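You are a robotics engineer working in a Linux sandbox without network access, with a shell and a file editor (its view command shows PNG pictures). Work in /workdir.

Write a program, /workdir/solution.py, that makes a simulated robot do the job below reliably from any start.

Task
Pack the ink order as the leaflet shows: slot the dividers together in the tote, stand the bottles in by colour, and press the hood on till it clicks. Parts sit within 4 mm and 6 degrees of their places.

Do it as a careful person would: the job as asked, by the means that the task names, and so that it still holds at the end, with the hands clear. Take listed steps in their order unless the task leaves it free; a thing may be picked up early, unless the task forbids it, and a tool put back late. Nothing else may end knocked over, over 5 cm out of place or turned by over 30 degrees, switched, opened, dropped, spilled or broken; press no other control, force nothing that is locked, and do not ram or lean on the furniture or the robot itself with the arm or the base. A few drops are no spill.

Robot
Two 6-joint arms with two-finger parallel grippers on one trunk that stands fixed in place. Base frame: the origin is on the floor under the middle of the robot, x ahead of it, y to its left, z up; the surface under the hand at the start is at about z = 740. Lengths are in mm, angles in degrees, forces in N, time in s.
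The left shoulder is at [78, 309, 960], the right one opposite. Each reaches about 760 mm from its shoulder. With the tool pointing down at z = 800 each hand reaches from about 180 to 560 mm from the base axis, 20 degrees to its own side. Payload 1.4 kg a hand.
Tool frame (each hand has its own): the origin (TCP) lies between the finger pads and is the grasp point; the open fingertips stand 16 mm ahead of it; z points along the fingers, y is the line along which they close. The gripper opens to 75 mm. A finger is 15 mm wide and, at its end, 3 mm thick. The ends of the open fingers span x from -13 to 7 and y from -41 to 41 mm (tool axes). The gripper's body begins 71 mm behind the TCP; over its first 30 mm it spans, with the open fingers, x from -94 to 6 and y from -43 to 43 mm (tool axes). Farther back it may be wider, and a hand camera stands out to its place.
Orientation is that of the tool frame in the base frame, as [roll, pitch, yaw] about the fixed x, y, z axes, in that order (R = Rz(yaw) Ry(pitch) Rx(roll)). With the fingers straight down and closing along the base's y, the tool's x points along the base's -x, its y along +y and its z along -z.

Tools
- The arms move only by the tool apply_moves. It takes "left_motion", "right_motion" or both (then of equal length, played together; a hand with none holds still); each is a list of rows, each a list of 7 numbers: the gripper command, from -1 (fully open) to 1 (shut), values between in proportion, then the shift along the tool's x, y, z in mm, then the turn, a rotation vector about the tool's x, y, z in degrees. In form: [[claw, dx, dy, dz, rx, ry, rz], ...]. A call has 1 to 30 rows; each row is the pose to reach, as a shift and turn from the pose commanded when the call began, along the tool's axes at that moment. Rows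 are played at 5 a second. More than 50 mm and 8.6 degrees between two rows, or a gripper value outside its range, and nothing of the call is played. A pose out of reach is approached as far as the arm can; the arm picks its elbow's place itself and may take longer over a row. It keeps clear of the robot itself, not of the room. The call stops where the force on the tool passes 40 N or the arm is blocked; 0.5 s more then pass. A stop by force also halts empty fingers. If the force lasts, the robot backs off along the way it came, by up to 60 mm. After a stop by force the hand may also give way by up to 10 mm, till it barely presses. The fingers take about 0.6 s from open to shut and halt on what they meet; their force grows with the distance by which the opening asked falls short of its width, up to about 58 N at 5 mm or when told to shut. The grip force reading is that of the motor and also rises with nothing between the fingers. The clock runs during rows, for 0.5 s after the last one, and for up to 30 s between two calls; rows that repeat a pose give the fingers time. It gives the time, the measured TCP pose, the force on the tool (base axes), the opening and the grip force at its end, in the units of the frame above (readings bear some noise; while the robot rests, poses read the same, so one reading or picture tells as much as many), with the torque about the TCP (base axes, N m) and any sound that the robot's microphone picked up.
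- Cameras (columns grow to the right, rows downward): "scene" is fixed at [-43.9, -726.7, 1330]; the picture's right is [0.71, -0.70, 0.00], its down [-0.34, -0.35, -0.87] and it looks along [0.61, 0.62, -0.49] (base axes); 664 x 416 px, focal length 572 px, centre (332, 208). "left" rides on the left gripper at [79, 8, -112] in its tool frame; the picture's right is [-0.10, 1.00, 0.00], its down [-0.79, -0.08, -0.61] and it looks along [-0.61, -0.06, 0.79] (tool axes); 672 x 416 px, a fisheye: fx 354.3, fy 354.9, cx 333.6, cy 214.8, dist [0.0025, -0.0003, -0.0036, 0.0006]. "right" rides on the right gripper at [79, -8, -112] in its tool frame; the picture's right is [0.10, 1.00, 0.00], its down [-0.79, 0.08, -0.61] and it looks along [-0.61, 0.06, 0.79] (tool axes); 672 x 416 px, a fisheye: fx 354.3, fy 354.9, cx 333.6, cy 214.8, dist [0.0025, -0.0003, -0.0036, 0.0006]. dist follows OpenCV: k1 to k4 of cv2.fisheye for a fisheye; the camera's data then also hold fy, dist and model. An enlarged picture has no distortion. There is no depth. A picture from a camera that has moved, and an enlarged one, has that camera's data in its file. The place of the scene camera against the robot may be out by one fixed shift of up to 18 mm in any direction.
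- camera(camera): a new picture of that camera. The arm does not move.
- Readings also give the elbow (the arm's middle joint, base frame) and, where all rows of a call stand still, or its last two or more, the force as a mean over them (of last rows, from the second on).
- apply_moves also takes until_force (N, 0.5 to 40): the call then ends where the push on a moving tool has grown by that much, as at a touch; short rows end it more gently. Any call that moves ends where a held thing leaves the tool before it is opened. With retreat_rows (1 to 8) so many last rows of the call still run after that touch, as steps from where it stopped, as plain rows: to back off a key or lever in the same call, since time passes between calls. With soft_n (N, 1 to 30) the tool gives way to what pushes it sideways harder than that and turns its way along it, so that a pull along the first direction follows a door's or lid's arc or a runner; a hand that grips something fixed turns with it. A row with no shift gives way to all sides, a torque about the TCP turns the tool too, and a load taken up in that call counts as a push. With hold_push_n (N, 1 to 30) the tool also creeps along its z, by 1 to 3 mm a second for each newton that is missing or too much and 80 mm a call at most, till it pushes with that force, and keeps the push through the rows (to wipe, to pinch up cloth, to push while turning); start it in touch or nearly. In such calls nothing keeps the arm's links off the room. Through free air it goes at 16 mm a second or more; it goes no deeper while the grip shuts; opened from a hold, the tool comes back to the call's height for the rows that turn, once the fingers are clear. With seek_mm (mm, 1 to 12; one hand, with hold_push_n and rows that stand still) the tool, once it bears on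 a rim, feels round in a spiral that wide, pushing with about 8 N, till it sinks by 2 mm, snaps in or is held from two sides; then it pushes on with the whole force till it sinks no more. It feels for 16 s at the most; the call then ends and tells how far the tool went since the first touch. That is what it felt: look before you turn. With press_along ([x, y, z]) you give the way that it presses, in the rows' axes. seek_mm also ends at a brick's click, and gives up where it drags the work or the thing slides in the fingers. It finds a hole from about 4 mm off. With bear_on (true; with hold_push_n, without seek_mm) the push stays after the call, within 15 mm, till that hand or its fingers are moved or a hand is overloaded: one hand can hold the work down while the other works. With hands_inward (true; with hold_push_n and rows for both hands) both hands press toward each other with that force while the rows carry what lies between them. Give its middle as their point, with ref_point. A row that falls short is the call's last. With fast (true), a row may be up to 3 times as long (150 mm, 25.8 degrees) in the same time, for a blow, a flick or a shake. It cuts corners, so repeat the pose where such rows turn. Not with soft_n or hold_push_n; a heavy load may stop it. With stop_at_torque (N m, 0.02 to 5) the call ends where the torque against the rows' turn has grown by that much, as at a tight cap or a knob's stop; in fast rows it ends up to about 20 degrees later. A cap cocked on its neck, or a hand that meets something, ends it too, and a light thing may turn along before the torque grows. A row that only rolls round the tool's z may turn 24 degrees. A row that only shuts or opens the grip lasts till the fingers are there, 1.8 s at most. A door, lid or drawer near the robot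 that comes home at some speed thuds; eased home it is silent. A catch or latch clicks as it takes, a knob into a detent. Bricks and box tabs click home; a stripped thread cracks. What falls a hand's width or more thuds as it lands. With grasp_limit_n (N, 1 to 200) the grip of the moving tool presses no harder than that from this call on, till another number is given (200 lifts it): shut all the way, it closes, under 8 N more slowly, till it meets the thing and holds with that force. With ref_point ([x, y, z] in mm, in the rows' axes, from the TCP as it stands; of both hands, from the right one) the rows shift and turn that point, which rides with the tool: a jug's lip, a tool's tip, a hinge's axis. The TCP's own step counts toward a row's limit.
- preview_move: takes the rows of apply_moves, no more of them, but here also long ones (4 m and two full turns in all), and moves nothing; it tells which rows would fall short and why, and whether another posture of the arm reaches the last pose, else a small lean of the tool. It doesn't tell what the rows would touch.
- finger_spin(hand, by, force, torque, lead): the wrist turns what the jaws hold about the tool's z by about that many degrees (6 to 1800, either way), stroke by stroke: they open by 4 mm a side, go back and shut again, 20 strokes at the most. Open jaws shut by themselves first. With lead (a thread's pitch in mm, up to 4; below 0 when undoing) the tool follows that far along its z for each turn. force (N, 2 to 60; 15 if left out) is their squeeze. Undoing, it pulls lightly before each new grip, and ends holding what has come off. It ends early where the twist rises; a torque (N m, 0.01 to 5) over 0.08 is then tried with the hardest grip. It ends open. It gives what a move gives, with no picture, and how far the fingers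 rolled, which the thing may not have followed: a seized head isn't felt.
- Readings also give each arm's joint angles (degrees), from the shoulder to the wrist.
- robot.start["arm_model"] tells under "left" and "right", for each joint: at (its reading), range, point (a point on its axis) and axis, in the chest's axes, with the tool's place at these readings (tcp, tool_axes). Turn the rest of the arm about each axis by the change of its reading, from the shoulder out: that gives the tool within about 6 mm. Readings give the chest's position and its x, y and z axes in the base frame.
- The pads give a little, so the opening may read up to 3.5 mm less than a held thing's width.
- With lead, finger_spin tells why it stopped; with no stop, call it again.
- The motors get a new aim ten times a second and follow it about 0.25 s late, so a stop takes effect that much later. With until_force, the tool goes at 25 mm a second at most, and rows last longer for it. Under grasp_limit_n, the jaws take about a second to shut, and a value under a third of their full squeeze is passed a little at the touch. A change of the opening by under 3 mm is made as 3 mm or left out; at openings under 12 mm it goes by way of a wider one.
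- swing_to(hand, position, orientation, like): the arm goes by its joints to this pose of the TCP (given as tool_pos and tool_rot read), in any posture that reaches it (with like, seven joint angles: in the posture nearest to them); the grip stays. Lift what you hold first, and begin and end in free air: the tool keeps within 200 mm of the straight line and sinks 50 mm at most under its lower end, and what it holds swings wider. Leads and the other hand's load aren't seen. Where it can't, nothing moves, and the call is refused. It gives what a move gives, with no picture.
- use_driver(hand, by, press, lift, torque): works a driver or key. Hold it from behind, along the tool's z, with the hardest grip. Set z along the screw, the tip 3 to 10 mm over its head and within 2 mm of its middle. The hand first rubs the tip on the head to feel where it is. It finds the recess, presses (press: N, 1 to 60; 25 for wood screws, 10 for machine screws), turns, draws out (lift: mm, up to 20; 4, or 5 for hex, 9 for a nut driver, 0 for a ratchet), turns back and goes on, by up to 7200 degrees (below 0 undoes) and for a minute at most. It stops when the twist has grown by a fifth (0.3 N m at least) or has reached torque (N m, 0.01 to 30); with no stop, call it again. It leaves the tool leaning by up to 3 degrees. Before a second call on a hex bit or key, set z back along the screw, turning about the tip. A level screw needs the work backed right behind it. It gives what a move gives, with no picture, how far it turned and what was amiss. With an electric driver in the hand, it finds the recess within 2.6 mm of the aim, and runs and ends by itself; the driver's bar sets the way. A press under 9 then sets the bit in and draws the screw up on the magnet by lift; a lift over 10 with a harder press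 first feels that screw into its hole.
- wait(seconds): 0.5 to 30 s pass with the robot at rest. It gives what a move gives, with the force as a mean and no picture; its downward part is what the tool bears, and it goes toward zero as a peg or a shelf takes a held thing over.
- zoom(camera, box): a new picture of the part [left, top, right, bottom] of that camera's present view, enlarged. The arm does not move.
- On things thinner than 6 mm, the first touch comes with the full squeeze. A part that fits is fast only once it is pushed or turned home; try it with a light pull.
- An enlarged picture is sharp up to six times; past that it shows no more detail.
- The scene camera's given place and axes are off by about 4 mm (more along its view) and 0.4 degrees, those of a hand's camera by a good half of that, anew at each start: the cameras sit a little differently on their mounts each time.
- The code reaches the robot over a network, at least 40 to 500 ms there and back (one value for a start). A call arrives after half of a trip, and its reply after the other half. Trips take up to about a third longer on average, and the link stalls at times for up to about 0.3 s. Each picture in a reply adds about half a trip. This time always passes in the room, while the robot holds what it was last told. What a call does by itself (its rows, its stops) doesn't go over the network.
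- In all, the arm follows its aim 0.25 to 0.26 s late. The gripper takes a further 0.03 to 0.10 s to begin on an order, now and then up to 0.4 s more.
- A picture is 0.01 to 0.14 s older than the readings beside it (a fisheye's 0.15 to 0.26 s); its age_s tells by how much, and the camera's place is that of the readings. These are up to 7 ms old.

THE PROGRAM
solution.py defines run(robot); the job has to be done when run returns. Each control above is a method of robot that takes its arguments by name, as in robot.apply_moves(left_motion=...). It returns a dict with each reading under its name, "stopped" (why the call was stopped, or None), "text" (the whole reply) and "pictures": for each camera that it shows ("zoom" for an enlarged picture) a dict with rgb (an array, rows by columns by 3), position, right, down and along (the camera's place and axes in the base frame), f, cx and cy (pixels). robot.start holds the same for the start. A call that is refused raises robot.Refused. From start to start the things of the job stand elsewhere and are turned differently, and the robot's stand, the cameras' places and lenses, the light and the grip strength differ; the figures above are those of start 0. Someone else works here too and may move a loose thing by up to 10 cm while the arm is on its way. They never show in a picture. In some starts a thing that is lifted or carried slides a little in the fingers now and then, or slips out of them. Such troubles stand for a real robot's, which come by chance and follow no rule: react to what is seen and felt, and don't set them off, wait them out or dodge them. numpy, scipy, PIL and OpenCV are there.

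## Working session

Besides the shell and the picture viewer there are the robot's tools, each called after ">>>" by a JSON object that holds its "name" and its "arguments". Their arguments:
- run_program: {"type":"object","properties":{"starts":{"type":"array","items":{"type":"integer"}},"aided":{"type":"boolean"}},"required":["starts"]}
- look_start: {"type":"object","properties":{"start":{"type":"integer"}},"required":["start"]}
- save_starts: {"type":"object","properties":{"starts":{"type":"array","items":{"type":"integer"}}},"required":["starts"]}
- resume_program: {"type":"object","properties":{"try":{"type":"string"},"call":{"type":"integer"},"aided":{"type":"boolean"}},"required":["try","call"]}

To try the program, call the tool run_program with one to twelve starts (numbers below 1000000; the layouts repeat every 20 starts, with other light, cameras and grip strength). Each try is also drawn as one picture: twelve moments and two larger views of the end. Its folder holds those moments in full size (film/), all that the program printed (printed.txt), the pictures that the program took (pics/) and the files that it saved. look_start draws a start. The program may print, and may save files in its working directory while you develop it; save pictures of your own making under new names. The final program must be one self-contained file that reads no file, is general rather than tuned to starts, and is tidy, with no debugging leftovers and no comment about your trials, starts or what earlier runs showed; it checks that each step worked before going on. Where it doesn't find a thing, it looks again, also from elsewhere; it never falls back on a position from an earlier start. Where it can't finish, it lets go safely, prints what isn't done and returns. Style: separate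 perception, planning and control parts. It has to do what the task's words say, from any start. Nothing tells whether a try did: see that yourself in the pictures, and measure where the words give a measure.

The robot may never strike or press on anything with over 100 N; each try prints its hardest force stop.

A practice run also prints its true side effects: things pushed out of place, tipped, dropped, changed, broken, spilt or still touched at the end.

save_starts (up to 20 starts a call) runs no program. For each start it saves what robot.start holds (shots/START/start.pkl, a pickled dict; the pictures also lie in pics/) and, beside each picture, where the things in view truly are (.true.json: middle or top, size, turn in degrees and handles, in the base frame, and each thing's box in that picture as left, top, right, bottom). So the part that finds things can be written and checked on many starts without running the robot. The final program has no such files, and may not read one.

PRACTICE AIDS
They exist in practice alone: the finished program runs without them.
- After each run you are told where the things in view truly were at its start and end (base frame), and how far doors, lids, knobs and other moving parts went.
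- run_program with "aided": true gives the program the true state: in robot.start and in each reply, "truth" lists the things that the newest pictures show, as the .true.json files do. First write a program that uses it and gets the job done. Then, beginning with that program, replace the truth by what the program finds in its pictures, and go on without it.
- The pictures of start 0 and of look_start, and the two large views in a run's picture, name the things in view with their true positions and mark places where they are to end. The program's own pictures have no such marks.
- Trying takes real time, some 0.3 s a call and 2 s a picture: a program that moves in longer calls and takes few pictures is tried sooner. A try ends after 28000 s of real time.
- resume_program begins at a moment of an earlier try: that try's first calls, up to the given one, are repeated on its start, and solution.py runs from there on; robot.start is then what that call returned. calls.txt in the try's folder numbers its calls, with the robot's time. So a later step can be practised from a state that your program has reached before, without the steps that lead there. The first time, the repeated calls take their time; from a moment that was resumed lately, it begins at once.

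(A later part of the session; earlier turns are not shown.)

```bash
cd /workdir; grep -h -B0 -E "play left .* n6 .*(F\[[-0-9]+ [-0-9]+ 1[3-9]\]|blocked)" runs/034_start159/log.txt | cut -c1-175; grep -h "blocked" runs/0[12]*/log.txt runs/03[0-3]*/log.txt | cut -c1-200; grep -n "" runs/034_start159/calls.txt | sed -n '741,747p' | cut -c1-700
```

```text
    play left c743 t1556 n6 dq[-0.01 -0.12 -0.02 -1.57 0.14 -0.01] lag[0.33 4.49 5.55 9.98 -0.80 0.31] b47 z136.0 F[0 -0 0] w0.0 stopped in row 6 (left hand): the arm was bloc
--
    play left c782 t1666 n6 dq[0.05 0.16 -0.13 0.48 -0.04 0.02] lag[0.03 5.67 3.90 8.19 -0.42 0.08] b49 z129.0 F[-1 0 14] w0.0 
--
    play left c784 t1671 n6 dq[-0.03 -0.41 0.31 -2.52 0.10 -0.00] lag[0.04 7.82 4.87 12.91 -0.63 0.05] b49 z136.4 F[1 -2 1] w0.0 stopped in row 6 (left hand): the arm was bloc
--
    play left c805 t1740 n6 dq[-0.05 -0.06 0.50 -0.24 -0.12 -0.05] lag[0.09 5.90 3.68 8.80 -0.44 0.11] b49 z128.7 F[1 -0 15] w0.0 
--
    play left c807 t1744 n6 dq[0.07 -0.44 0.34 -2.11 0.18 0.06] lag[0.02 8.06 4.80 12.85 -0.73 0.03] b49 z135.3 F[-0 -1 0] w0.0 stopped in row 6 (left hand): the arm was block
--
    play left c828 t1813 n6 dq[-0.09 -0.02 0.27 0.06 -0.15 -0.08] lag[0.09 6.05 3.99 8.62 -0.54 0.10] b48 z128.8 F[1 0 15] w0.0 
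--
    play left c830 t1818 n6 dq[-0.01 -0.45 0.36 -2.12 0.20 0.07] lag[0.11 8.21 5.00 12.79 -0.84 0.02] b49 z135.4 F[1 -2 1] w0.0 stopped in row 6 (left hand): the arm was block
--
    play left c851 t1887 n6 dq[-0.04 -0.20 0.76 -0.46 -0.02 -0.04] lag[0.00 6.41 3.46 9.12 -0.52 0.12] b49 z128.6 F[-2 -0 16] w0.0 
--
    play left c853 t1891 n6 dq[0.08 -0.25 -0.20 -1.46 0.10 0.05] lag[-0.07 8.38 5.07 12.57 -0.72 0.06] b48 z135.4 F[-0 -1 0] w0.0 stopped in row 6 (left hand): the arm was blo
--
    play left c874 t1961 n6 dq[-0.02 -0.18 -0.19 -1.23 0.01 0.04] lag[-0.08 6.59 4.12 10.28 -0.41 0.03] b48 z135.8 F[-1 0 -0] w0.0 stopped in row 6 (left hand): the arm was bl
--
    play left c895 t2031 n6 dq[-0.05 0.03 0.27 0.01 -0.12 -0.05] lag[0.10 6.54 3.73 8.81 -0.54 0.13] b48 z128.4 F[-2 1 16] w0.0 
--
    play left c897 t2035 n6 dq[0.07 -0.19 -0.33 -1.19 0.10 0.04] lag[0.01 8.47 5.46 11.99 -0.75 0.07] b48 z134.8 F[0 0 0] w0.0 stopped in row 6 (left hand): the arm was blocke
--
    play left c918 t2105 n6 dq[-0.04 -0.15 -0.30 -1.15 0.16 0.11] lag[0.13 6.68 4.52 9.81 -0.63 0.18] b48 z135.9 F[1 0 1] w0.0 stopped in row 6 (left hand): the arm was blocke
--
    play left c939 t2174 n6 dq[-0.11 0.06 0.17 0.08 -0.09 -0.02] lag[0.13 6.46 3.94 8.88 -0.32 0.05] b48 z128.4 F[-2 0 18] w0.0 
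--
    play left c941 t2178 n6 dq[0.09 -0.28 -0.13 -1.70 0.20 0.07] lag[0.03 8.52 5.37 12.63 -0.63 -0.04] b48 z135.6 F[1 -1 1] w0.0 stopped in row 6 (left hand): the arm was bloc
--
    play left c962 t2247 n6 dq[-0.01 -0.42 0.30 -1.69 0.21 0.06] lag[0.01 6.70 4.25 10.29 -0.76 0.06] b48 z135.8 F[0 0 -0] w0.0 stopped in row 6 (left hand): the arm was block
--
    play left c983 t2317 n6 dq[0.02 0.17 -0.18 0.51 0.10 0.07] lag[-0.02 6.72 3.66 8.64 -0.66 0.06] b48 z128.5 F[-1 1 17] w0.0 
--
    play left c985 t2321 n6 dq[-0.01 -0.16 -0.35 -1.10 0.06 -0.03] lag[-0.01 8.63 5.34 11.80 -0.82 0.07] b48 z134.6 F[2 0 0] w0.0 stopped in row 6 (left hand): the arm was blo
--
    play left c1006 t2391 n6 dq[0.10 0.23 -0.30 0.67 0.03 -0.02] lag[-0.05 6.60 4.18 8.14 -0.69 0.19] b48 z128.5 F[-2 2 17] w0.0 
--
    play left c1008 t2396 n6 dq[-0.06 -0.44 0.15 -1.72 0.07 0.03] lag[0.02 8.80 5.34 11.92 -0.85 0.16] b48 z135.4 F[1 -0 1] w0.0 stopped in row 6 (left hand): the arm was bloc
--
    play left c1027 t2460 n6 dq[-0.04 0.06 0.22 -0.08 -0.01 -0.04] lag[0.02 4.99 2.72 6.76 -0.33 0.09] b48 z130.3 F[-1 1 13] w0.0 
--
    play left c1029 t2465 n6 dq[0.00 -0.24 0.78 -0.34 0.01 -0.01] lag[0.01 6.97 3.30 9.14 -0.44 0.08] b49 z128.4 F[-2 1 17] w0.0 
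--
    play left c1031 t2470 n6 dq[-0.00 -0.16 -0.32 -1.12 0.13 0.06] lag[0.02 8.89 4.98 12.27 -0.67 0.02] b48 z134.4 F[1 -0 0] w0.0 stopped in row 6 (left hand): the arm was blo
--
    play left c1052 t2540 n6 dq[0.06 -0.10 0.41 -0.00 0.02 0.12] lag[0.04 6.79 3.65 8.80 -0.49 0.08] b48 z128.5 F[-2 2 18] w0.0 
--
    play left c1054 t2545 n6 dq[0.01 -0.09 -0.48 -1.15 0.17 -0.01] lag[0.02 8.64 5.40 12.05 -0.76 0.07] b48 z134.8 F[2 -0 0] w0.0 stopped in row 6 (left hand): the arm was blo
--
    play left c1073 t2610 n6 dq[0.06 -0.02 0.46 -0.24 0.15 0.04] lag[-0.02 5.03 2.57 6.77 -0.49 0.05] b48 z130.0 F[-3 1 13] w0.0 
--
    play left c1075 t2615 n6 dq[-0.03 -0.17 0.61 -0.24 0.06 0.05] lag[0.01 6.96 3.37 8.96 -0.65 -0.02] b49 z128.3 F[-1 0 18] w0.0 
--
    play left c1077 t2620 n6 dq[0.01 -0.19 -0.37 -1.05 0.07 -0.01] lag[0.01 8.90 5.06 12.08 -0.81 -0.01] b48 z134.7 F[0 -1 1] w0.0 stopped in row 6 (left hand): the arm was bl
--
    play left c1098 t2689 n6 dq[-0.10 -0.01 0.17 0.24 -0.14 -0.09] lag[0.01 6.63 4.18 8.10 -0.63 0.14] b48 z128.7 F[-2 1 16] w0.0 
--
    play left c1100 t2694 n6 dq[-0.03 -0.33 0.15 -1.73 0.19 0.05] lag[0.04 8.70 5.34 11.92 -0.93 0.08] b48 z134.6 F[1 -0 0] w0.0 stopped in row 6 (left hand): the arm was bloc
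--
    play left c1119 t2759 n6 dq[0.08 -0.07 0.56 -0.28 0.16 0.05] lag[-0.07 4.90 2.93 6.29 -0.55 0.08] b48 z130.3 F[-1 1 13] w0.0 
--
    play left c1121 t2764 n6 dq[-0.04 -0.14 0.63 -0.39 -0.02 -0.04] lag[-0.03 6.80 3.72 8.64 -0.63 0.11] b48 z128.5 F[-1 1 18] w0.0 
--
    play left c1123 t2769 n6 dq[0.01 -0.27 -0.22 -1.02 0.08 -0.01] lag[-0.05 8.95 5.01 11.94 -0.80 0.10] b48 z134.7 F[1 1 0] w0.0 stopped in row 6 (left hand): the arm was blo
--
    play left c1144 t2839 n6 dq[-0.04 -0.10 0.43 -0.03 -0.11 -0.04] lag[0.06 6.81 3.68 8.72 -0.54 0.11] b48 z128.4 F[-1 0 17] w0.0 
--
    play left c1146 t2844 n6 dq[-0.07 -0.13 -0.48 -0.80 0.09 0.00] lag[0.13 8.68 5.49 11.57 -0.74 0.09] b48 z134.4 F[1 -0 0] w0.0 stopped in row 6 (left hand): the arm was blo
--
    play left c1167 t2913 n6 dq[0.00 -0.23 -0.25 -0.92 0.04 0.05] lag[0.12 6.94 4.43 9.54 -0.52 0.06] b47 z136.0 F[-0 0 1] w0.0 stopped in row 6 (left hand): the arm was block
    play left c135 t210 n18 dq[0.44 -2.39 5.32 -6.08 2.77 -0.70] lag[-0.69 11.95 16.04 -6.58 -6.12 2.11] z140.8 F[-1 0 5] w2.1 stopped in row 7 (left hand): the arm was blocked; the commanded pose is 
    play left c121 t156 n9 dq[0.19 -1.79 3.76 -2.37 1.36 -0.67] lag[-2.42 11.43 4.99 -9.19 -6.34 1.00] b39 z118.8 F[0 1 1] w2.0 stopped in row 9 (left hand): the arm was blocked; the commanded pose is
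    play right c59 t132 n6 dq[0.03 -0.55 0.14 -1.38 -0.04 0.11] lag[0.13 11.33 7.05 12.07 -0.43 -0.02] b48 z158.6 F[0 0 4] w0.0 stopped in row 6 (right hand): the arm was blocked (hand on something ou
    play right c54 t138 n5 dq[-0.02 -0.36 -0.18 -1.05 -0.05 0.24] lag[-0.14 11.12 6.81 9.82 0.61 -0.41] b46 z156.2 F[1 1 5] w0.0 stopped in row 5 (right hand): the arm was blocked (hand on something o
    play left c699 t1471 n6 dq[-0.06 -0.21 0.03 -1.42 0.07 0.03] lag[0.16 6.35 4.46 9.99 -0.61 0.11] b48 z133.0 F[1 -0 1] w0.0 stopped in row 6 (left hand): the arm was blocked (hand on something outs
741:741 1545.0 s apply_moves
742:742 1548.0 s apply_moves
743:743 1550.7 s apply_moves
744:744 1552.5 s apply_moves
745:745 1554.1 s apply_moves
746:746 1556.4 s apply_moves
747:747 1558.3 s apply_moves
```

```bash
cd /workdir; cat src/10_geometry.py src/20_models.py src/25_kinematics.py; cat mk.sh; cat dev/trace.py
```

```text
import itertools
from dataclasses import dataclass, replace
from functools import partial

import cv2
import numpy as np
from scipy.ndimage import distance_transform_edt
from scipy.spatial import ConvexHull
from scipy.spatial.transform import Rotation

# =============================================================================
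# Geometry.  Lengths are in mm, angles in degrees, poses are 4 x 4 matrices.
# =============================================================================

UP = np.array([0.0, 0.0, 1.0])


def turn(vector):
    """Rotation matrix of a rotation vector."""
    return cv2.Rodrigues(np.radians(np.asarray(vector, float)))[0]


def turn_of(matrix):
    """Rotation vector of a rotation matrix."""
    return Rotation.from_matrix(matrix[:3, :3]).as_rotvec(degrees=True)


def pose(position=(0, 0, 0), rotation=None):
    result = np.eye(4)
    result[:3, 3] = position
    if rotation is not None:
        result[:3, :3] = rotation
    return result


def upright(position, yaw=0.0):
    return pose(position, turn([0, 0, yaw]))


def lying(position, heading):
    """A frame with its x axis up and its z axis level, along a heading."""
    return pose(position, turn([0, 0, heading + 180]) @ turn([0, -90, 0]))


def yaw_of(frame):
    return np.degrees(np.arctan2(frame[1, 0], frame[0, 0]))


def inverse(frame):
    return pose(-frame[:3, :3].T @ frame[:3, 3], frame[:3, :3].T)


def apply(frame, points):
    return np.asarray(points, float) @ frame[:3, :3].T + frame[:3, 3]


def nudge(frame, step):
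    """The frame after a shift and a turn along its own axes."""
    return frame @ pose(step[:3], turn(step[3:]))


def offset(start, end):
    """The shift and turn, along the axes of start, that lead to end."""
    change = inverse(start) @ end
    return np.r_[change[:3, 3], turn_of(change)]


def shifted(frame, shift):
    return pose(shift) @ frame


def turned_about(frame, point, rotation_vector):
    return pose(point) @ pose(rotation=turn(rotation_vector)) @ pose(-np.asarray(point)) @ frame


def spread_about(point, doubts):
    """The covariance of a frame's shift and turn, from the doubts about those of one of its points."""
    slopes = np.eye(6)
    slopes[:3, 3:] = np.radians(np.cross(np.eye(3), point))
    return slopes @ np.diag(np.square(doubts)) @ slopes.T


def slopes_of(function, size, step=1e-3):
    """The Jacobian at zero of a function of a vector."""
    here = function(np.zeros(size))
    return np.array([function(step * e) - here for e in np.eye(size)]).T / step


def nearest_rotation(columns):
    u, _, v = np.linalg.svd(np.array(columns, float).T)
    return u @ v


def unit(vectors):
    return vectors / (np.linalg.norm(vectors, axis=-1, keepdims=True) + 1e-12)


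def angle_between(a, b):
    return np.degrees(np.arccos(np.clip(unit(a) @ unit(b), -1, 1)))


def wrap(angle, period=360.0):
    return (angle + period / 2) % period - period / 2


def tool_rotation(heading, lean):
    """Fingers down and closing level, leaning forward along the heading."""
    return turn([0, 0, heading]) @ turn([0, -lean, 0]) @ np.diag([-1.0, 1.0, -1.0])


def bounding_ball(points):
    middle = (points.min(0) + points.max(0)) / 2
    return middle, np.linalg.norm(points - middle, axis=1).max()


class Solid:
    """A convex piece of one material: its bounding planes and its edges."""

    def __init__(self, corners, material, edged=True):
        self.corners = np.array(corners, float)
        self.material = material
        hull = ConvexHull(self.corners)
        self.planes = np.unique(hull.equations.round(5), axis=0)
        self.edges = []
        for face, others in enumerate(hull.neighbors if edged else []):
            for other in others[others > face]:
                if hull.equations[face, :3] @ hull.equations[other, :3] < 0.98:
                    ends = np.intersect1d(hull.simplices[face], hull.simplices[other])
                    self.edges.append(self.corners[ends])


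def block(xs, ys, zs, material, edged=True):
    return Solid(list(itertools.product(xs, ys, zs)), material, edged)


class Body:
    """A rigid thing, made of convex solids."""

    def __init__(self, solids):
        self.solids = solids
        self.materials = np.array([solid.material for solid in solids])
        most = max(len(solid.planes) for solid in solids)
        self.planes = np.array([np.resize(s.planes, (most, 4)) for s in solids], np.float32)
        self.corners = np.vstack([solid.corners for solid in solids])
        self.middle, self.radius = bounding_ball(self.corners)

    def outline(self, eye, spacing):
        """Points along the edges, with the edges' directions."""
        points, directions = [np.zeros((0, 3))], [np.zeros((0, 3))]
        for start, end in (edge for solid in self.solids for edge in solid.edges):
            length = np.linalg.norm(end - start)
            if length > 2.5:
                count = int(np.ceil(length / spacing))
                points.append(start + np.outer((np.arange(count) + 0.5) / count, end - start))
                directions.append(np.tile((end - start) / length, (count, 1)))
        return np.vstack(points), np.vstack(directions)

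    def hit(self, eye, rays):
        """Distance, material and face normal where unit rays first meet the body."""
        distance = np.full(len(rays), np.inf)
        material = np.zeros(len(rays), int)
        normal = np.zeros((len(rays), 3))
        to_middle = self.middle - eye
        ahead = np.maximum(rays @ to_middle, 0)
        near = np.flatnonzero(to_middle @ to_middle - ahead ** 2 < self.radius ** 2)
        if len(near):
            height = self.planes[..., :3] @ eye.astype(np.float32) + self.planes[..., 3]
            slope = self.planes[..., :3] @ rays[near].T.astype(np.float32) + np.float32(1e-9)
            crossing = -height[..., None] / slope
            entries = np.where(slope < 0, crossing, np.float32(-np.inf))
            entry = entries.max(1)
            leave = np.where(slope > 0, crossing, np.float32(np.inf)).min(1)
            entry[(entry > leave) | (entry < 0)] = np.inf
            first, index = entry.argmin(0), np.arange(len(near))
            distance[near] = entry[first, index]
            material[near] = self.materials[first]
            normal[near] = self.planes[first, entries[first, :, index].argmax(1), :3]
        return distance, material, normal

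    def clearance(self, points):
        """A lower bound on each point's distance from the body; negative inside."""
        heights = self.planes[..., :3] @ points.T.astype(np.float32) + self.planes[..., 3:]
        return heights.max(1).min(0)


class RoundBody(Body):
    """A body turned about its z axis, from bands (r0, z0, r1, z1, material)."""

    def __init__(self, bands, sides=24):
        self.bands = bands
        angles = np.linspace(0, 2 * np.pi, sides, endpoint=False)
        ring = np.c_[np.cos(angles), np.sin(angles)]
        super().__init__([
            Solid([[*(r * p), z] for r, z in ((r0, z0), (r1, z1)) for p in ring], material, False)
            for r0, z0, r1, z1, material in bands])

    def outline(self, eye, spacing):
        points, directions = [], []
        for r, z in {end for band in self.bands for end in (band[:2], band[2:4])}:
            angles = np.linspace(0, 2 * np.pi, int(2 * np.pi * r / spacing), endpoint=False)
            points.append(np.c_[r * np.cos(angles), r * np.sin(angles), np.full(len(angles), z)])
            directions.append(np.c_[-np.sin(angles), np.cos(angles), 0 * angles])
        for r0, z0, r1, z1, _ in self.bands:
            grazing = (r0 + (r1 - r0) / (z1 - z0) * (eye[2] - z0)) / (np.hypot(*eye[:2]) + 1e-9)
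            count = int(np.ceil((z1 - z0) / spacing))
            for side in (-1, 1) if abs(grazing) < 1 else ():
                angle = np.arctan2(eye[1], eye[0]) + side * np.arccos(grazing)
                start, end = (np.array([r * np.cos(angle), r * np.sin(angle), z])
                              for r, z in ((r0, z0), (r1, z1)))
                points.append(start + np.outer((np.arange(count) + 0.5) / count, end - start))
                directions.append(np.tile(unit(end - start), (count, 1)))
        return np.vstack(points), np.vstack(directions)


class RoundedBlock(Body):
    """A block with rounded edges, which show only in its silhouette, and solids fixed to it."""

    def __init__(self, centre, half_sizes, rounding, material, solids=()):
        self.centre, self.rounding = np.array(centre), rounding
        inner = np.subtract(half_sizes, rounding)
        self.core = Body([block(*np.transpose([centre - inner, centre + inner]), material)])
        ball = unit(np.array(list(itertools.product((-1, 0, 1), repeat=3)), float))
        corners = (self.core.corners[:, None] + rounding * ball).reshape(-1, 3)
        super().__init__([Solid(corners, material, False), *solids])

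    def outline(self, eye, spacing):
        points, directions = self.core.outline(eye, spacing / 2)
        outward = (points - self.centre) * (np.abs(directions) < 0.5)
        normals = unit(np.cross(directions, points - eye))
        normals *= np.sign(np.sum(normals * outward, 1, keepdims=True))
        grazed = np.all(normals * outward >= -1e-6, 1)
        rounded = (points + self.rounding * normals)[grazed], directions[grazed]
        return [np.vstack(parts) for parts in zip(rounded, super().outline(eye, spacing))]


class Group:
    """Several (body, pose) pairs that are seen as one body."""

    def __init__(self, parts):
        self.parts = parts
        self.corners = np.vstack([apply(frame, body.corners) for body, frame in parts])
        self.middle, self.radius = bounding_ball(self.corners)

    def outline(self, eye, spacing):
        lines = [(frame, *body.outline(apply(inverse(frame), eye), spacing)) for body, frame in self.parts]
        return (np.vstack([apply(frame, points) for frame, points, _ in lines]),
                np.vstack([directions @ frame[:3, :3].T for frame, _, directions in lines]))

    def hit(self, eye, rays):
        return trace([(body, shifted(frame, -eye)) for body, frame in self.parts], rays)[:3]


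def trace(placed, rays):
    """What rays from the origin meet among (body, pose) pairs: distance, material, normal and index."""
    distance = np.full(len(rays), 1e5)
    material, owner = np.full(len(rays), OTHER), np.full(len(rays), -1)
    normal = np.zeros((len(rays), 3))
    for index, (body, frame) in enumerate(placed):
        found = body.hit(inverse(frame)[:3, 3], rays @ frame[:3, :3])
        nearer = found[0] < distance
        distance[nearer], material[nearer], owner[nearer] = found[0][nearer], found[1][nearer], index
        normal[nearer] = found[2][nearer] @ frame[:3, :3].T
    return distance, material, normal, owner


# =============================================================================
# The shapes of the things and of the hand.
# =============================================================================

OTHER, HAND, PLASTIC, WOOD, CARD, LABEL, BLACK, BLUE, RED, YELLOW, PLAIN, GLASS = range(12)

TABLE = 740.0
TOTE_INSIDE, TOTE_OUTSIDE = (74.5, 99.5), (77.55, 102.55)   # half sizes; its y axis is the long one
TOTE_FLOOR, TOTE_RIM, TOTE_FLANGE = 7.6, 61.9, 49.2
PITCH = 50.0                    # from cell to cell
LONG, SHORT, DIVIDER_HEIGHT = 197.0, 147.0, 72.0
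DIVIDER_TOP = TOTE_FLOOR + DIVIDER_HEIGHT
RACK_FLOOR, RACK_PITCH, RACK_BARS = 6.0, 38.0, 24.0
BOTTLE_RADIUS, BOTTLE_HEIGHT, CAP_RADIUS = 21.5, 102.0, 13.0
HOOD_SIZE = (105.5, 80.5, 67.5)     # half length, half width, height
HANDLE_SIZE, HANDLE_CENTRE = (34.8, 8.0, 12.8), (0, 0, 80.8)    # half sizes
CAP_CENTRE = (0, 0, BOTTLE_HEIGHT - 9)
FULL_OPENING = 75.0
# Sections of a finger in the tool frame: z, x from, x to, thickness.
FINGER = np.array([(16, -8.9, 4.9, 2.9), (0, -19.6, 5.6, 4.4), (-30, -55, 5.5, 14.2), (-58, -95, 6, 23)])
FINGERTIP = np.array([1.0, 0.0, 16.0])     # where the shut fingers bear when they press


def tote_body():
    """The tote, over the origin on the table."""
    (a, b), wall = TOTE_INSIDE, TOTE_OUTSIDE[0] - TOTE_INSIDE[0]
    solids = [block((-a - wall, a + wall), (-b - wall, b + wall), (4.5, TOTE_FLOOR), PLASTIC),
              block((-a - wall - 0.2, -a - wall), (-60.1, 60.1), (13.5, 37.5), LABEL)]
    section = [(0, TOTE_FLOOR), (wall, TOTE_FLOOR), (wall, 58.85), (0.8, TOTE_RIM), (0, TOTE_RIM)]
    rib = [(2, TOTE_FLOOR), (5.25, TOTE_FLOOR), (5.25, 61.1), (4.95, 61.1), (2, 55.8)]
    flange = (TOTE_FLANGE - 4.6, TOTE_FLANGE)
    for s in (-1, 1):
        solids += [
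            Solid([(s * (a + d), e * (b + d), z) for d, z in section for e in (-1, 1)], PLASTIC),
            Solid([(e * (a + d), s * (b + d), z) for d, z in section for e in (-1, 1)], PLASTIC),
            block((s * (a + wall), s * (a + 9)), (-b - wall, b + wall), flange, PLASTIC),
            block((-a - 9, a + 9), (s * (b + wall), s * (b + 9)), flange, PLASTIC)]
        for e in (-1, 1):
            solids += [Solid([(e * PITCH / 2 + k * d, s * y, z) for d, z in rib for y in (b, b - 6)],
                             PLASTIC) for k in (-1, 1)]
    return Body(solids)


def nest_body():
    """The wooden nest, in which the tote has about a millimetre of play."""
    solids = [block((-94.35, 94.35), (-119.3, 119.3), (0, 4.5), WOOD)]
    for e, s in itertools.product((-1, 1), repeat=2):
        solids += [block((e * 94.35, e * 78.85), (s * 103.8, s * 69.7), (4.5, 17.2), WOOD),
                   block((e * 94.35, e * 44.75), (s * 119.3, s * 103.8), (4.5, 17.2), WOOD)]
    return Body(solids)


def divider_body(length):
    """A divider along x, standing on the origin: long with slots up, short with slots down."""
    slots = (-PITCH, 0, PITCH) if length == LONG else (-PITCH / 2, PITCH / 2)
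    cuts, root, top = [-length / 2, *slots, length / 2], 35.3, DIVIDER_HEIGHT

    def flank(x, side):
        if x not in slots:
            return [(x, root), (x, top)]
        return [(x + 2 * side, root), (x + 2 * side, top - 6.2), (x + 5 * side, top)]

    faces = [[(x, z) for x in (cuts[0], cuts[-1]) for z in (0, root)]]
    faces += [flank(left, 1) + flank(right, -1) for left, right in zip(cuts, cuts[1:])]
    return Body([Solid([(x, y, z if length == LONG else top - z) for x, z in face for y in (-1.5, 1.5)],
                       CARD) for face in faces])


def rack_body():
    """The empty rack, standing on the origin; its grooves run along x."""
    solids = [block((-61, 61), (-95, 95), (0, RACK_FLOOR), WOOD)]
    solids += [block((-60, 60), (y + 2 * s, y + 12 * s), (RACK_FLOOR, RACK_BARS), WOOD)
               for y in RACK_PITCH * np.arange(-2, 3) for s in (-1, 1)]
    return Body(solids)


def bottle_body(colour):
    """A bottle as it looks: rounded corners and gloss take a little off its upper part."""
    return RoundBody([(21.5, 0.3, 21.5, 24.6, PLAIN), (21.75, 24.6, 21.75, 49.6, LABEL),
                      (21.2, 49.6, 20.8, 68, colour), (20.8, 68, 9.2, 82, colour),
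< truncated lines 346-382 >
...60, -25, 7) for y in np.linspace(-wide, wide, 5) for z in (-58, -92)]
    rest += list(itertools.product((73, 88, 102), (-20, 0, 20), (-137, -123, -109)))
    rest += [(x, 0, -123) for x in (15, 35, 55)]
    rest += [(-44 + 38 * np.cos(a), 38 * np.sin(a), z) for a in np.arange(6) * np.pi / 3
             for z in (-130, -180, -240)]
    return np.array(fingers), np.array(rest, float)


TOTE, NEST, RACK = tote_body(), nest_body(), rack_body()
DIVIDERS = {length: divider_body(length) for length in (LONG, SHORT)}
BOTTLES = {colour: bottle_body(colour) for colour in (BLACK, BLUE, RED)}
COLOUR_NAMES = {BLACK: "black", BLUE: "blue", RED: "red"}
BOTTLE_TOP = np.array([(r * np.cos(a), r * np.sin(a), z) for a in np.arange(8) * np.pi / 4
                       for r, z in ((10, BOTTLE_HEIGHT), (18, 71))])
BOTTLE_FLANKS = np.array([(0, s * y, z) for s in (-1, 0, 1)
                          for y, z in ((18, 4), (18, 25), (18, 45), (18, 66), (10, 84), (10, 99))])
CELLS = {BLACK: [(0, y * PITCH, TOTE_FLOOR) for y in (-1.5, -0.5, 0.5, 1.5)],
         BLUE: [(x * PITCH, y * PITCH, TOTE_FLOOR) for x in (-1, 1) for y in (-0.5, 0.5)],
         RED: [(x * PITCH, y * PITCH, TOTE_FLOOR) for x in (-1, 1) for y in (-1.5, 1.5)]}
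ALL_CELLS = list(itertools.chain(*CELLS.values()))
DIVIDER_SEATS = ([(upright([x, 0, TOTE_FLOOR], -90), LONG) for x in (PITCH / 2, -PITCH / 2)]
                 + [(upright([0, y, TOTE_FLOOR]), SHORT) for y in (-PITCH, 0, PITCH)])
RACK_LENGTHS = (SHORT, SHORT, SHORT, LONG, LONG)
RACK_PLACES = [pose([0, RACK_PITCH * (i - 2), RACK_FLOOR]) for i in range(5)]
HOOD, HANDLE = hood_body(walls=True), hood_body(walls=False)
HOOD_SEAT = upright([0, 0, TOTE_FLANGE], -90)
BOTTLE_HULL = RoundBody([(23, 0, 23, 74, OTHER), (14.5, 74, 14.5, BOTTLE_HEIGHT, OTHER)], sides=8)
TOTE_HULL = Body(
    [block((-95, 95), (-120, 120), (0, 18), OTHER)]
    + [block((74.5 * s, 83.5 * s), (-108.5, 108.5), (0, TOTE_RIM), OTHER) for s in (-1, 1)]
    + [block((-83.5, 83.5), (93.5 * s, 108.5 * s), (0, TOTE_RIM), OTHER) for s in (-1, 1)])
RACK_HULL = Body([block((-61, 61), (-95, 95), (0, RACK_BARS), OTHER)])
TRUNK_HULL = Body([block((-200, 160), (-405, 405), (0, 852), OTHER), block((-200, 90), (-405, 405), (0, 960), OTHER)])
# The room that the leaflet may take up, in the tote's frame.
LEAFLET_HULL = Body([Solid([(x, y, z) for x, z in ((125, 0), (215, 270), (400, 0), (400, 270))
                            for y in (-240, 240)], OTHER)])


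# =============================================================================
# The arms' kinematics.
# =============================================================================

class Linkage:
    """One arm: a swivel, three parallel joints, a sideways wrist joint and a roll."""

    def __init__(self, start, side):
        model = start["arm_model"][side]
        used = np.linalg.norm(model["axis"], axis=1) > 0.5
        self.at, self.limits = np.array(model["at"])[used], np.array(model["range"])[used]
        self.points = np.array(model["point"])[used] + start["chest position"]
        self.axes = unit(np.array(model["axis"])[used])
        self.tool = pose(np.add(model["tcp"], start["chest position"]), nearest_rotation(model["tool_axes"]))
        _, shoulder, elbow, pitch, swing, roll = self.points
        wrist = roll + self.axes[5] * ((swing - roll) @ self.axes[5])
        self.wrist = apply(inverse(self.tool), wrist)
        self.lengths = np.linalg.norm(np.diff([shoulder, elbow, pitch, wrist], axis=0), axis=1)
        angles = self._angles(self.tool)[0]
        self.signs = np.sign(wrap(self._angles(self.forward(self.at + 1)[0])[0] - angles))
        self.zero = self.at - self.signs * angles

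    def forward(self, joints):
        """The tool's pose, and each joint's point and axis."""
        frame, points, axes = np.eye(4), [], []
        for point, axis, change in zip(self.points, self.axes, joints - self.at):
            points.append(apply(frame, point))
            axes.append(frame[:3, :3] @ axis)
            rotation = turn(axis * change)
            frame = frame @ pose(point - rotation @ point, rotation)
        return frame @ self.tool, np.array(points), np.array(axes)

    def _angles(self, tools):
        upper, lower, hand = self.lengths
        x, z = tools[..., :3, 0], tools[..., :3, 2]
        wrist = tools[..., :3, :3] @ self.wrist + tools[..., :3, 3]
        out = unit((wrist - self.points[0]) * [1, 1, 0])
        left = np.cross(UP, out)
        link = unit(z - left * np.sum(z * left, -1, keepdims=True))
        span = wrist - hand * link - self.points[1, 2] * UP - self.points[0] * [1, 1, 0]
        ahead = np.sum(span * out, -1) - np.hypot(*(self.points[1] - self.points[0])[:2])
        far = np.hypot(ahead, span[..., 2])
        bend = np.arccos(np.clip((far ** 2 - upper ** 2 - lower ** 2) / (2 * upper * lower), -1, 1))
        shoulder = np.arctan2(ahead, span[..., 2]) - np.arctan2(lower * np.sin(bend),
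                                                                upper + lower * np.cos(bend))
        pitch = np.pi / 2 - np.arctan2(link[..., 2], np.sum(link * out, -1))
        across = np.cross(link, left)
        angles = [np.arctan2(out[..., 1], out[..., 0]), shoulder, bend, pitch - shoulder - bend,
                  np.arcsin(np.sum(z * left, -1)),
                  np.arctan2(np.sum(np.cross(x, across) * z, -1), -np.sum(x * across, -1))]
        return np.degrees(np.stack(angles, -1)), upper + lower - far

    def solve(self, tools):
        """The joint angles for tool poses, and the reach that is left, in mm."""
        angles, slack = self._angles(np.asarray(tools))
        return wrap(self.signs * angles + self.zero), slack

    def room(self, joints):
        """The degrees left to the nearest joint limit, or to a nearly straight elbow."""
        to_limit = np.minimum(joints - self.limits[:, 0], self.limits[:, 1] - joints).min(-1)
        return np.minimum(2 * (to_limit - 1.5), joints[..., 2] - self.zero[2] - 19)
#!/bin/bash
# mk.sh [extra dev files]: build solution.py
cd /workdir && cat src/[0-9]*.py "$@" > solution.py && python -c "import ast;ast.parse(open('solution.py').read())" && wc -l solution.py


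# ---------------- development layer ----------------
import time as _time, traceback as _tb, pickle as _pk
np.set_printoptions(precision=1, suppress=True, linewidth=200)
_S = dict(view=None, n=0, pic=0, t=0, truth=None, calls=0)
_LOG = open("log.txt", "w")
def _p(*a):
    print(*a, file=_LOG, flush=True)
def _f(v, d=1):
    return "[" + " ".join(f"{x:.{d}f}" for x in np.ravel(v)) + "]"
def _pz(T):
    return _f(np.r_[T[:3, 3], turn_of(T)])
def _overlay(view, placed, tag):
    im = view.rgb[:, :, ::-1]
    if _S.get("oview") is not view:
        _S["oview"], _S["oim"] = view, np.clip(255 * (im / np.percentile(im, 98)) ** 0.8, 0, 255).astype(np.uint8).copy()
        cv2.putText(_S["oim"], str(_S["pic"]), (3, 18), 0, .6, (0, 255, 255), 1, cv2.LINE_AA)
    im = _S["oim"]
    e = EdgeSet(view, placed, 0, 1.5, 4.0); sup = e.support(e.moved(placed[0][1]))
    for p, q in zip(e.pixels, sup):
        cv2.circle(im, tuple(int(round(x)) for x in p * 8), 9, (0, 255, 0) if q > .25 else (0, 0, 255), -1, cv2.LINE_AA, 3)
    cv2.imwrite(f"o{_S['pic']:03d}.jpg", im, [cv2.IMWRITE_JPEG_QUALITY, 88])
def _wrap(owner, name):
    def deco(fn):
        old = owner[name] if isinstance(owner, dict) else getattr(owner, name)
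        new = lambda *a, **k: fn(old, *a, **k)
        if isinstance(owner, dict): owner[name] = new
        else: setattr(owner, name, new)
    return deco
_EV = []
_NAMES = {id(HOOD): "hood", id(HANDLE): "handle", **{id(b): "div" for b in DIVIDERS.values()}, **{id(b): "bottle" for b in BOTTLES.values()}}
@_wrap(globals(), "find_body")
def _(old, view, body, expected, spread, others=(), *a, **k):
    t = _time.process_time(); fit = old(view, body, expected, spread, others, *a, **k)
    _p(f"      fit {_NAMES.get(id(body), 'tote' if body.radius > 150 else 'rack')} s{fit.support:.2f} n{fit.points} d{_f(offset(expected, fit.frame))} {_time.process_time() - t:.1f}s")
    _overlay(view, [(body, fit.frame), *others], "")
    return fit
@_wrap(Hand, "look")
def _(old, self, *a, **k):
    view = old(self, *a, **k); _S["pic"] += 1; _S["calls"] += 1
    _EV.append(("look", self.side, _S["t"], self.joints))
    _p(f"    look {self.side} pic{_S['pic']} f{view.focal[0]:.0f}")
    return view
@_wrap(Hand, "_take")
def _(old, self, reply):
    old(self, reply); _S["t"] = reply.get("t", 0); _S["calls"] += reply is not _S.get('last'); _S['last'] = reply
@_wrap(Hand, "_play")
def _(old, self, aims, **k):
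    before = self.joints; stopped = old(self, aims, **k)
    _EV.append(("play", self.side, _S["t"], before, np.array(aims), self.joints, self.reply[self.side + "_joint angles"], self.force, stopped, self.load and self.load.name))
    snd = [l for l in self.reply["text"].split("\n") if any(w in l.lower() for w in ("sound", "heard", "reach", "click", "thud"))]
    _p(f"    play {self.side} c{_S['calls']} t{_S['t']:.0f} n{len(aims)} dq{_f(self.joints - before, 2)} lag{_f(aims[-1] - self.joints, 2)} b{self.joints[2] - self.linkage.zero[2]:.0f} z{self.frame[2, 3] - TABLE:.1f} F{_f(self.force, 0)} w{self.opening:.1f}", stopped or "", *snd)
    return stopped
@_wrap(Hand, "step")
def _(old, self, change, *a, **k):
    before = self.joints; r = old(self, change, *a, **k)
    _EV.append(("step", self.side, change, self.joints - before, a, k, self.joints[2] - self.linkage.zero[2], self.load and self.load.name))
    _p(f"   step want{_f(change, 2)} got{_f(self.joints - before, 2)}")
    return r
@_wrap(Job, "enter")
def _(old, self, hand, locate, gate):
    def show():
        t = self.tote.frame @ gate.goal @ pose(gate.key); rider = hand.load.place @ pose(gate.key)
        e = offset(t, hand.tool_at(hand.lowered(hand.joints, rider, t[2, 3])) @ rider); e[2] = (hand.frame @ rider)[2, 3] - t[2, 3]
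        _p(f"  gate{_f(gate.key, 0)} land{_f(e)}")
    def loc():
        r = locate(); show(); return r
    show(); r = old(self, hand, loc, gate); _p("  enter", r)
    return r
@_wrap(Job, "feel_through")
def _(old, self, hand, locate, gate):
    r = old(self, hand, locate, gate); _p("  feel", r, _f(offset(self.tote.frame @ gate.goal @ pose(gate.key), hand.load.frame @ pose(gate.key)))); return r
@_wrap(Job, "seated")
def _(old, self, frame, seat):
    r = old(self, frame, seat); _p("  seated", r, _f(offset(self.tote.frame @ seat, frame))); return r
@_wrap(Hand, "push")
def _(old, self, joints, force):
    r = old(self, joints, force); _p(f"  push {force} tip{_f(apply(inverse(self.calibration.tote()) @ self.frame, FINGERTIP))} F{_f(self.force)} dq{_f(self.joints - joints)}"); return r
@_wrap(Job, "watch")
def _(old, self, watcher, thing, *a, **k):
    r = old(self, watcher, thing, *a, **k)
    if thing is self.scene.hood: _p("  hood", _f(offset(self.tote.frame @ HOOD_SEAT, thing.frame)), "in hand", _pz(thing.place))
    return r
@_wrap(Job, "steer")
def _(old, self, hand, locate, goal, *a, **k):
    r = old(self, hand, locate, goal, *a, **k)
    _p(f"  steer {r} left{_f(offset(hand.frame, goal()))}")
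    return r
def _plan(r):
    return f"{r.thing.name} {r.hand.side} g{r.grip[0, 3]:.0f} lean{angle_between(r.grip[:3, 2], -UP):.0f} cost{r.cost:.0f} from{_f(r.source[:2, 3], 0)} to{_f(r.goal[:3, 3], 0)} tilt{angle_between(r.goal[:3, 2], UP):.0f}" if r.hand else "none"
@_wrap(globals(), "plan_divider")
def _(old, *a, **k):
    r = old(*a, **k); _p(" plan", _plan(r)); return r
@_wrap(globals(), "plan_bottle")
def _(old, *a, **k):
    r = old(*a, **k); _p(" plan", _plan(r)); return r
for _n in ("plan_raising", "plan_clearing", "plan_hood", "plan_centring"):
    @_wrap(globals(), _n)
    def _(old, *a, **k):
        r = old(*a, **k); _p(" plan", old.__name__, _plan(r)); return r
@_wrap(Scene, "find_packed")
def _(old, self, *a, **k):
    r = old(self, *a, **k); _p("  packed", *[b.name[:3] + _f(b.place[:3, 3] - min(CELLS[b.colour], key=lambda c: np.linalg.norm(c - b.place[:3, 3]))) for b in self.bottles() if b.holder is self.tote]); return r
_print = print
def print(*a, **k):
    if "file" not in k: _p("!!", *a, f"call {_S['calls']} t {_S['t']:.0f}")
    _print(*a, **k)
@_wrap(Scene, "find_bottles")
def _(old, self, *a, **k):
    r = old(self, *a, **k); _p("  bottles", *[b.name[:3] + "~" * int(is_lying(b.frame)) + _f(b.middle[:2], 0) for b in self.bottles() if b.holder is None], len(self.bottles())); return r
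def _step(name):
    @_wrap(Job, name)
    def _(old, self, *a, **k):
        a0 = a; a = [x.thing if isinstance(x, Transfer) else x for x in a]
        _p(f"== {name}", *[getattr(x, "name", x) for x in a if isinstance(x, (int, str, Thing))], f"call {_S['calls']} t {_S['t']:.0f}")
        r = old(self, *a0, **k)
        for x in a:
            if isinstance(x, Thing): _p(f"== {name} done: {x.name} in tote frame", _pz(inverse(self.tote.frame) @ x.frame), "base", _f(x.frame[:3, 3]))
        return r
for _n in ("survey", "take_divider", "set_divider", "take_bottle", "set_bottle", "set_down", "bear_down", "press_hood", "inspect_cells", "survey_bottles", "let_go", "right_up", "take_hood", "set_hood"):
    _step(_n)
_run = run
def run(robot):
    try:
        _run(robot)
    except Exception:
        _p(_tb.format_exc()); print(_tb.format_exc()[-600:])
    _pk.dump(_EV, open("ev.pkl", "wb"))
    print("calls", _S["calls"], "t", _S["t"], "cpu", round(_time.process_time()))
_SNAP = {}
def _snap(sc):
    c = sc.calibration
    def kind(h): return None if h is None else "tote" if h is sc.tote else "rack" if h is sc.rack else h.side
    return dict(state=c.state.copy(), doubt=c.doubt.copy(), last=dict(c.last),
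        hands={k: dict(read=h.read, joints=h.joints, mount=h.mount, opening=h.opening) for k, h in sc.hands.items()},
        things=[(t.name, t.colour, t.place, kind(t.holder), sc.dividers.index(t) if t in sc.dividers else None) for t in sc.things if t is not sc.tote])
@_wrap(Scene, "__init__")
def _(old, self, *a):
    old(self, *a); _S["scene"] = self
@_wrap(Hand, "look")
def _(old, self, *a, **k):
    v = old(self, *a, **k); _SNAP[_S["pic"]] = (self.side, _snap(_S["scene"])); return v
_run2 = run
def run(robot):
    _run2(robot)
    _pk.dump((_SNAP, {k: v for k, v in robot.start.items() if k != "pictures"}, {k: {a: (b[:1, :1] * 0 + np.zeros_like(b) if a == "rgb" else b) for a, b in v.items()} for k, v in robot.start["pictures"].items()}), open("snap.pkl", "wb"))
_TRUTH = {}
@_wrap(Hand, "_call")
def _(old, self, control, **k):
    r = old(self, control, **k)
    if r.get("truth"): _TRUTH[_S["pic"] + ("zoom" in r["pictures"]), "zoom" in r["pictures"]] = r["truth"]
    return r
@_wrap(Job, "set_bottle")
def _(old, self, hand):
    b = hand.load; r = old(self, hand); _p("  stands", b.name[:3], b.corrections, _f(nearest_cell(b.place)[:2], 0), _f(b.place[:3, 3] - nearest_cell(b.place))); return r
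_run3 = run
def run(robot):
    _run3(robot)
    if _TRUTH: _pk.dump(_TRUTH, open("truth.pkl", "wb"))
```

```bash
cd /workdir; ls -la dev; cat dev/rp.py; cat dev/sum.sh; ls dev | xargs -I{} sh -c 'grep -l "snap" dev/{} 2>/dev/null'
```

```text
total 100
drwxr-xr-x 2 agent agent 4096 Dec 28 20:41 .
drwxr-xr-x 9 agent agent 4096 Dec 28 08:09 ..
-rw-r--r-- 1 agent agent 1547 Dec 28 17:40 body.py
-rw-r--r-- 1 agent agent  984 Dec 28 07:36 crop.py
-rw-r--r-- 1 agent agent 6070 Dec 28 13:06 dl.py
-rw-r--r-- 1 agent agent 2047 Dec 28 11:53 drop.py
-rw-r--r-- 1 agent agent 2099 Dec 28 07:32 ex1.py
-rw-r--r-- 1 agent agent 1239 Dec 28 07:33 ex2.py
-rw-r--r-- 1 agent agent  824 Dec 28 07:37 ex3.py
-rw-r--r-- 1 agent agent  705 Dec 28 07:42 ex4.py
-rw-r--r-- 1 agent agent 2940 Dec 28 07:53 ex5.py
-rw-r--r-- 1 agent agent 2003 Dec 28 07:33 exlib.py
-rw-r--r-- 1 agent agent  509 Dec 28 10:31 hood1.py
-rw-r--r-- 1 agent agent 2311 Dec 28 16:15 hood2.py
-rw-r--r-- 1 agent agent 1555 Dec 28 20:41 inject.py
-rw-r--r-- 1 agent agent 1713 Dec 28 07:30 kin.py
-rw-r--r-- 1 agent agent  812 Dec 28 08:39 ov.py
-rw-r--r-- 1 agent agent 1423 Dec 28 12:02 rp.py
-rw-r--r-- 1 agent agent  620 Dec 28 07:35 show.py
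-rw-r--r-- 1 agent agent  202 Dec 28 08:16 sub.py
-rwxr-xr-x 1 agent agent  543 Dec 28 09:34 sum.sh
-rw-r--r-- 1 agent agent 8821 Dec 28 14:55 trace.py
import sys;sys.path.insert(0,'/workdir/dev')
from dl import *
class _R: pass
_C={}
def _load(run):
    if run not in _C:
        d='/workdir/runs/'+run
        _C[run]=pickle.load(open(d+'/snap.pkl','rb'))+(sorted(glob.glob(d+'/pics/*_zoom.png'),key=lambda f:int(f.split('/')[-1].split('_')[0])),)
    return _C[run]
def picture(run,pic):
    f=_load(run)[3][pic-1];p=json.load(open(f[:-4]+'.json'));p['rgb']=cv2.imread(f)[:,:,::-1];return View(p)
def replay(run,pic,job=None):
    """job, scene, hand, view as they were when that picture was taken (things kept if job is given)"""
    snaps,start,pics,_=_load(run);side,s=snaps[pic];new=job is None
    if new:
        r=_R();r.start={**start,'pictures':pics};job=Job(r)
    sc=job.scene;c=sc.calibration;c.state,c.doubt,c.last=s['state'].copy(),s['doubt'].copy(),dict(s['last'])
    for k,h in s['hands'].items(): vars(sc.hands[k]).update(h)
    for name,colour,place,kind,di in s['things'] if new else ():
        t=sc.dividers[di] if di is not None else sc.rack if name=='rack' else sc.hood if name=='hood' else new_bottle(colour,place)
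        t.place=place;t.holder={None:None,'tote':sc.tote,'rack':sc.rack,**sc.hands}[kind];sc.add(t)
        if kind in sc.hands: sc.hands[kind].load=t
    return job,sc,sc.hands[side],picture(run,pic)
def show(sc): return ' '.join(b.name[:3]+'~'*int(is_lying(b.frame))+str(np.round(b.middle[:2]).astype(int)) for b in sc.bottles())
#!/bin/bash
# sum.sh NNN : one line per start
for d in /workdir/runs/$1_start*; do echo "$(basename $d) picks $(grep -c '^== take_.* call' $d/log.txt) presses $(grep -c '^== press' $d/log.txt) feelF $(grep -c 'feel False' $d/log.txt) enterF $(grep -c 'enter False' $d/log.txt) seatF $(grep -c 'seated False' $d/log.txt) steerF $(grep -c 'steer False' $d/log.txt) | $(grep -v '^calls' $d/printed.txt | head -3 | tr '\n' ' ' | cut -c1-150) $(grep '^calls' $d/printed.txt)"; grep -n "stopped" $d/log.txt | sed 's/dq.*\] b/b/' | cut -c1-170; done
dev/rp.py
dev/trace.py
```

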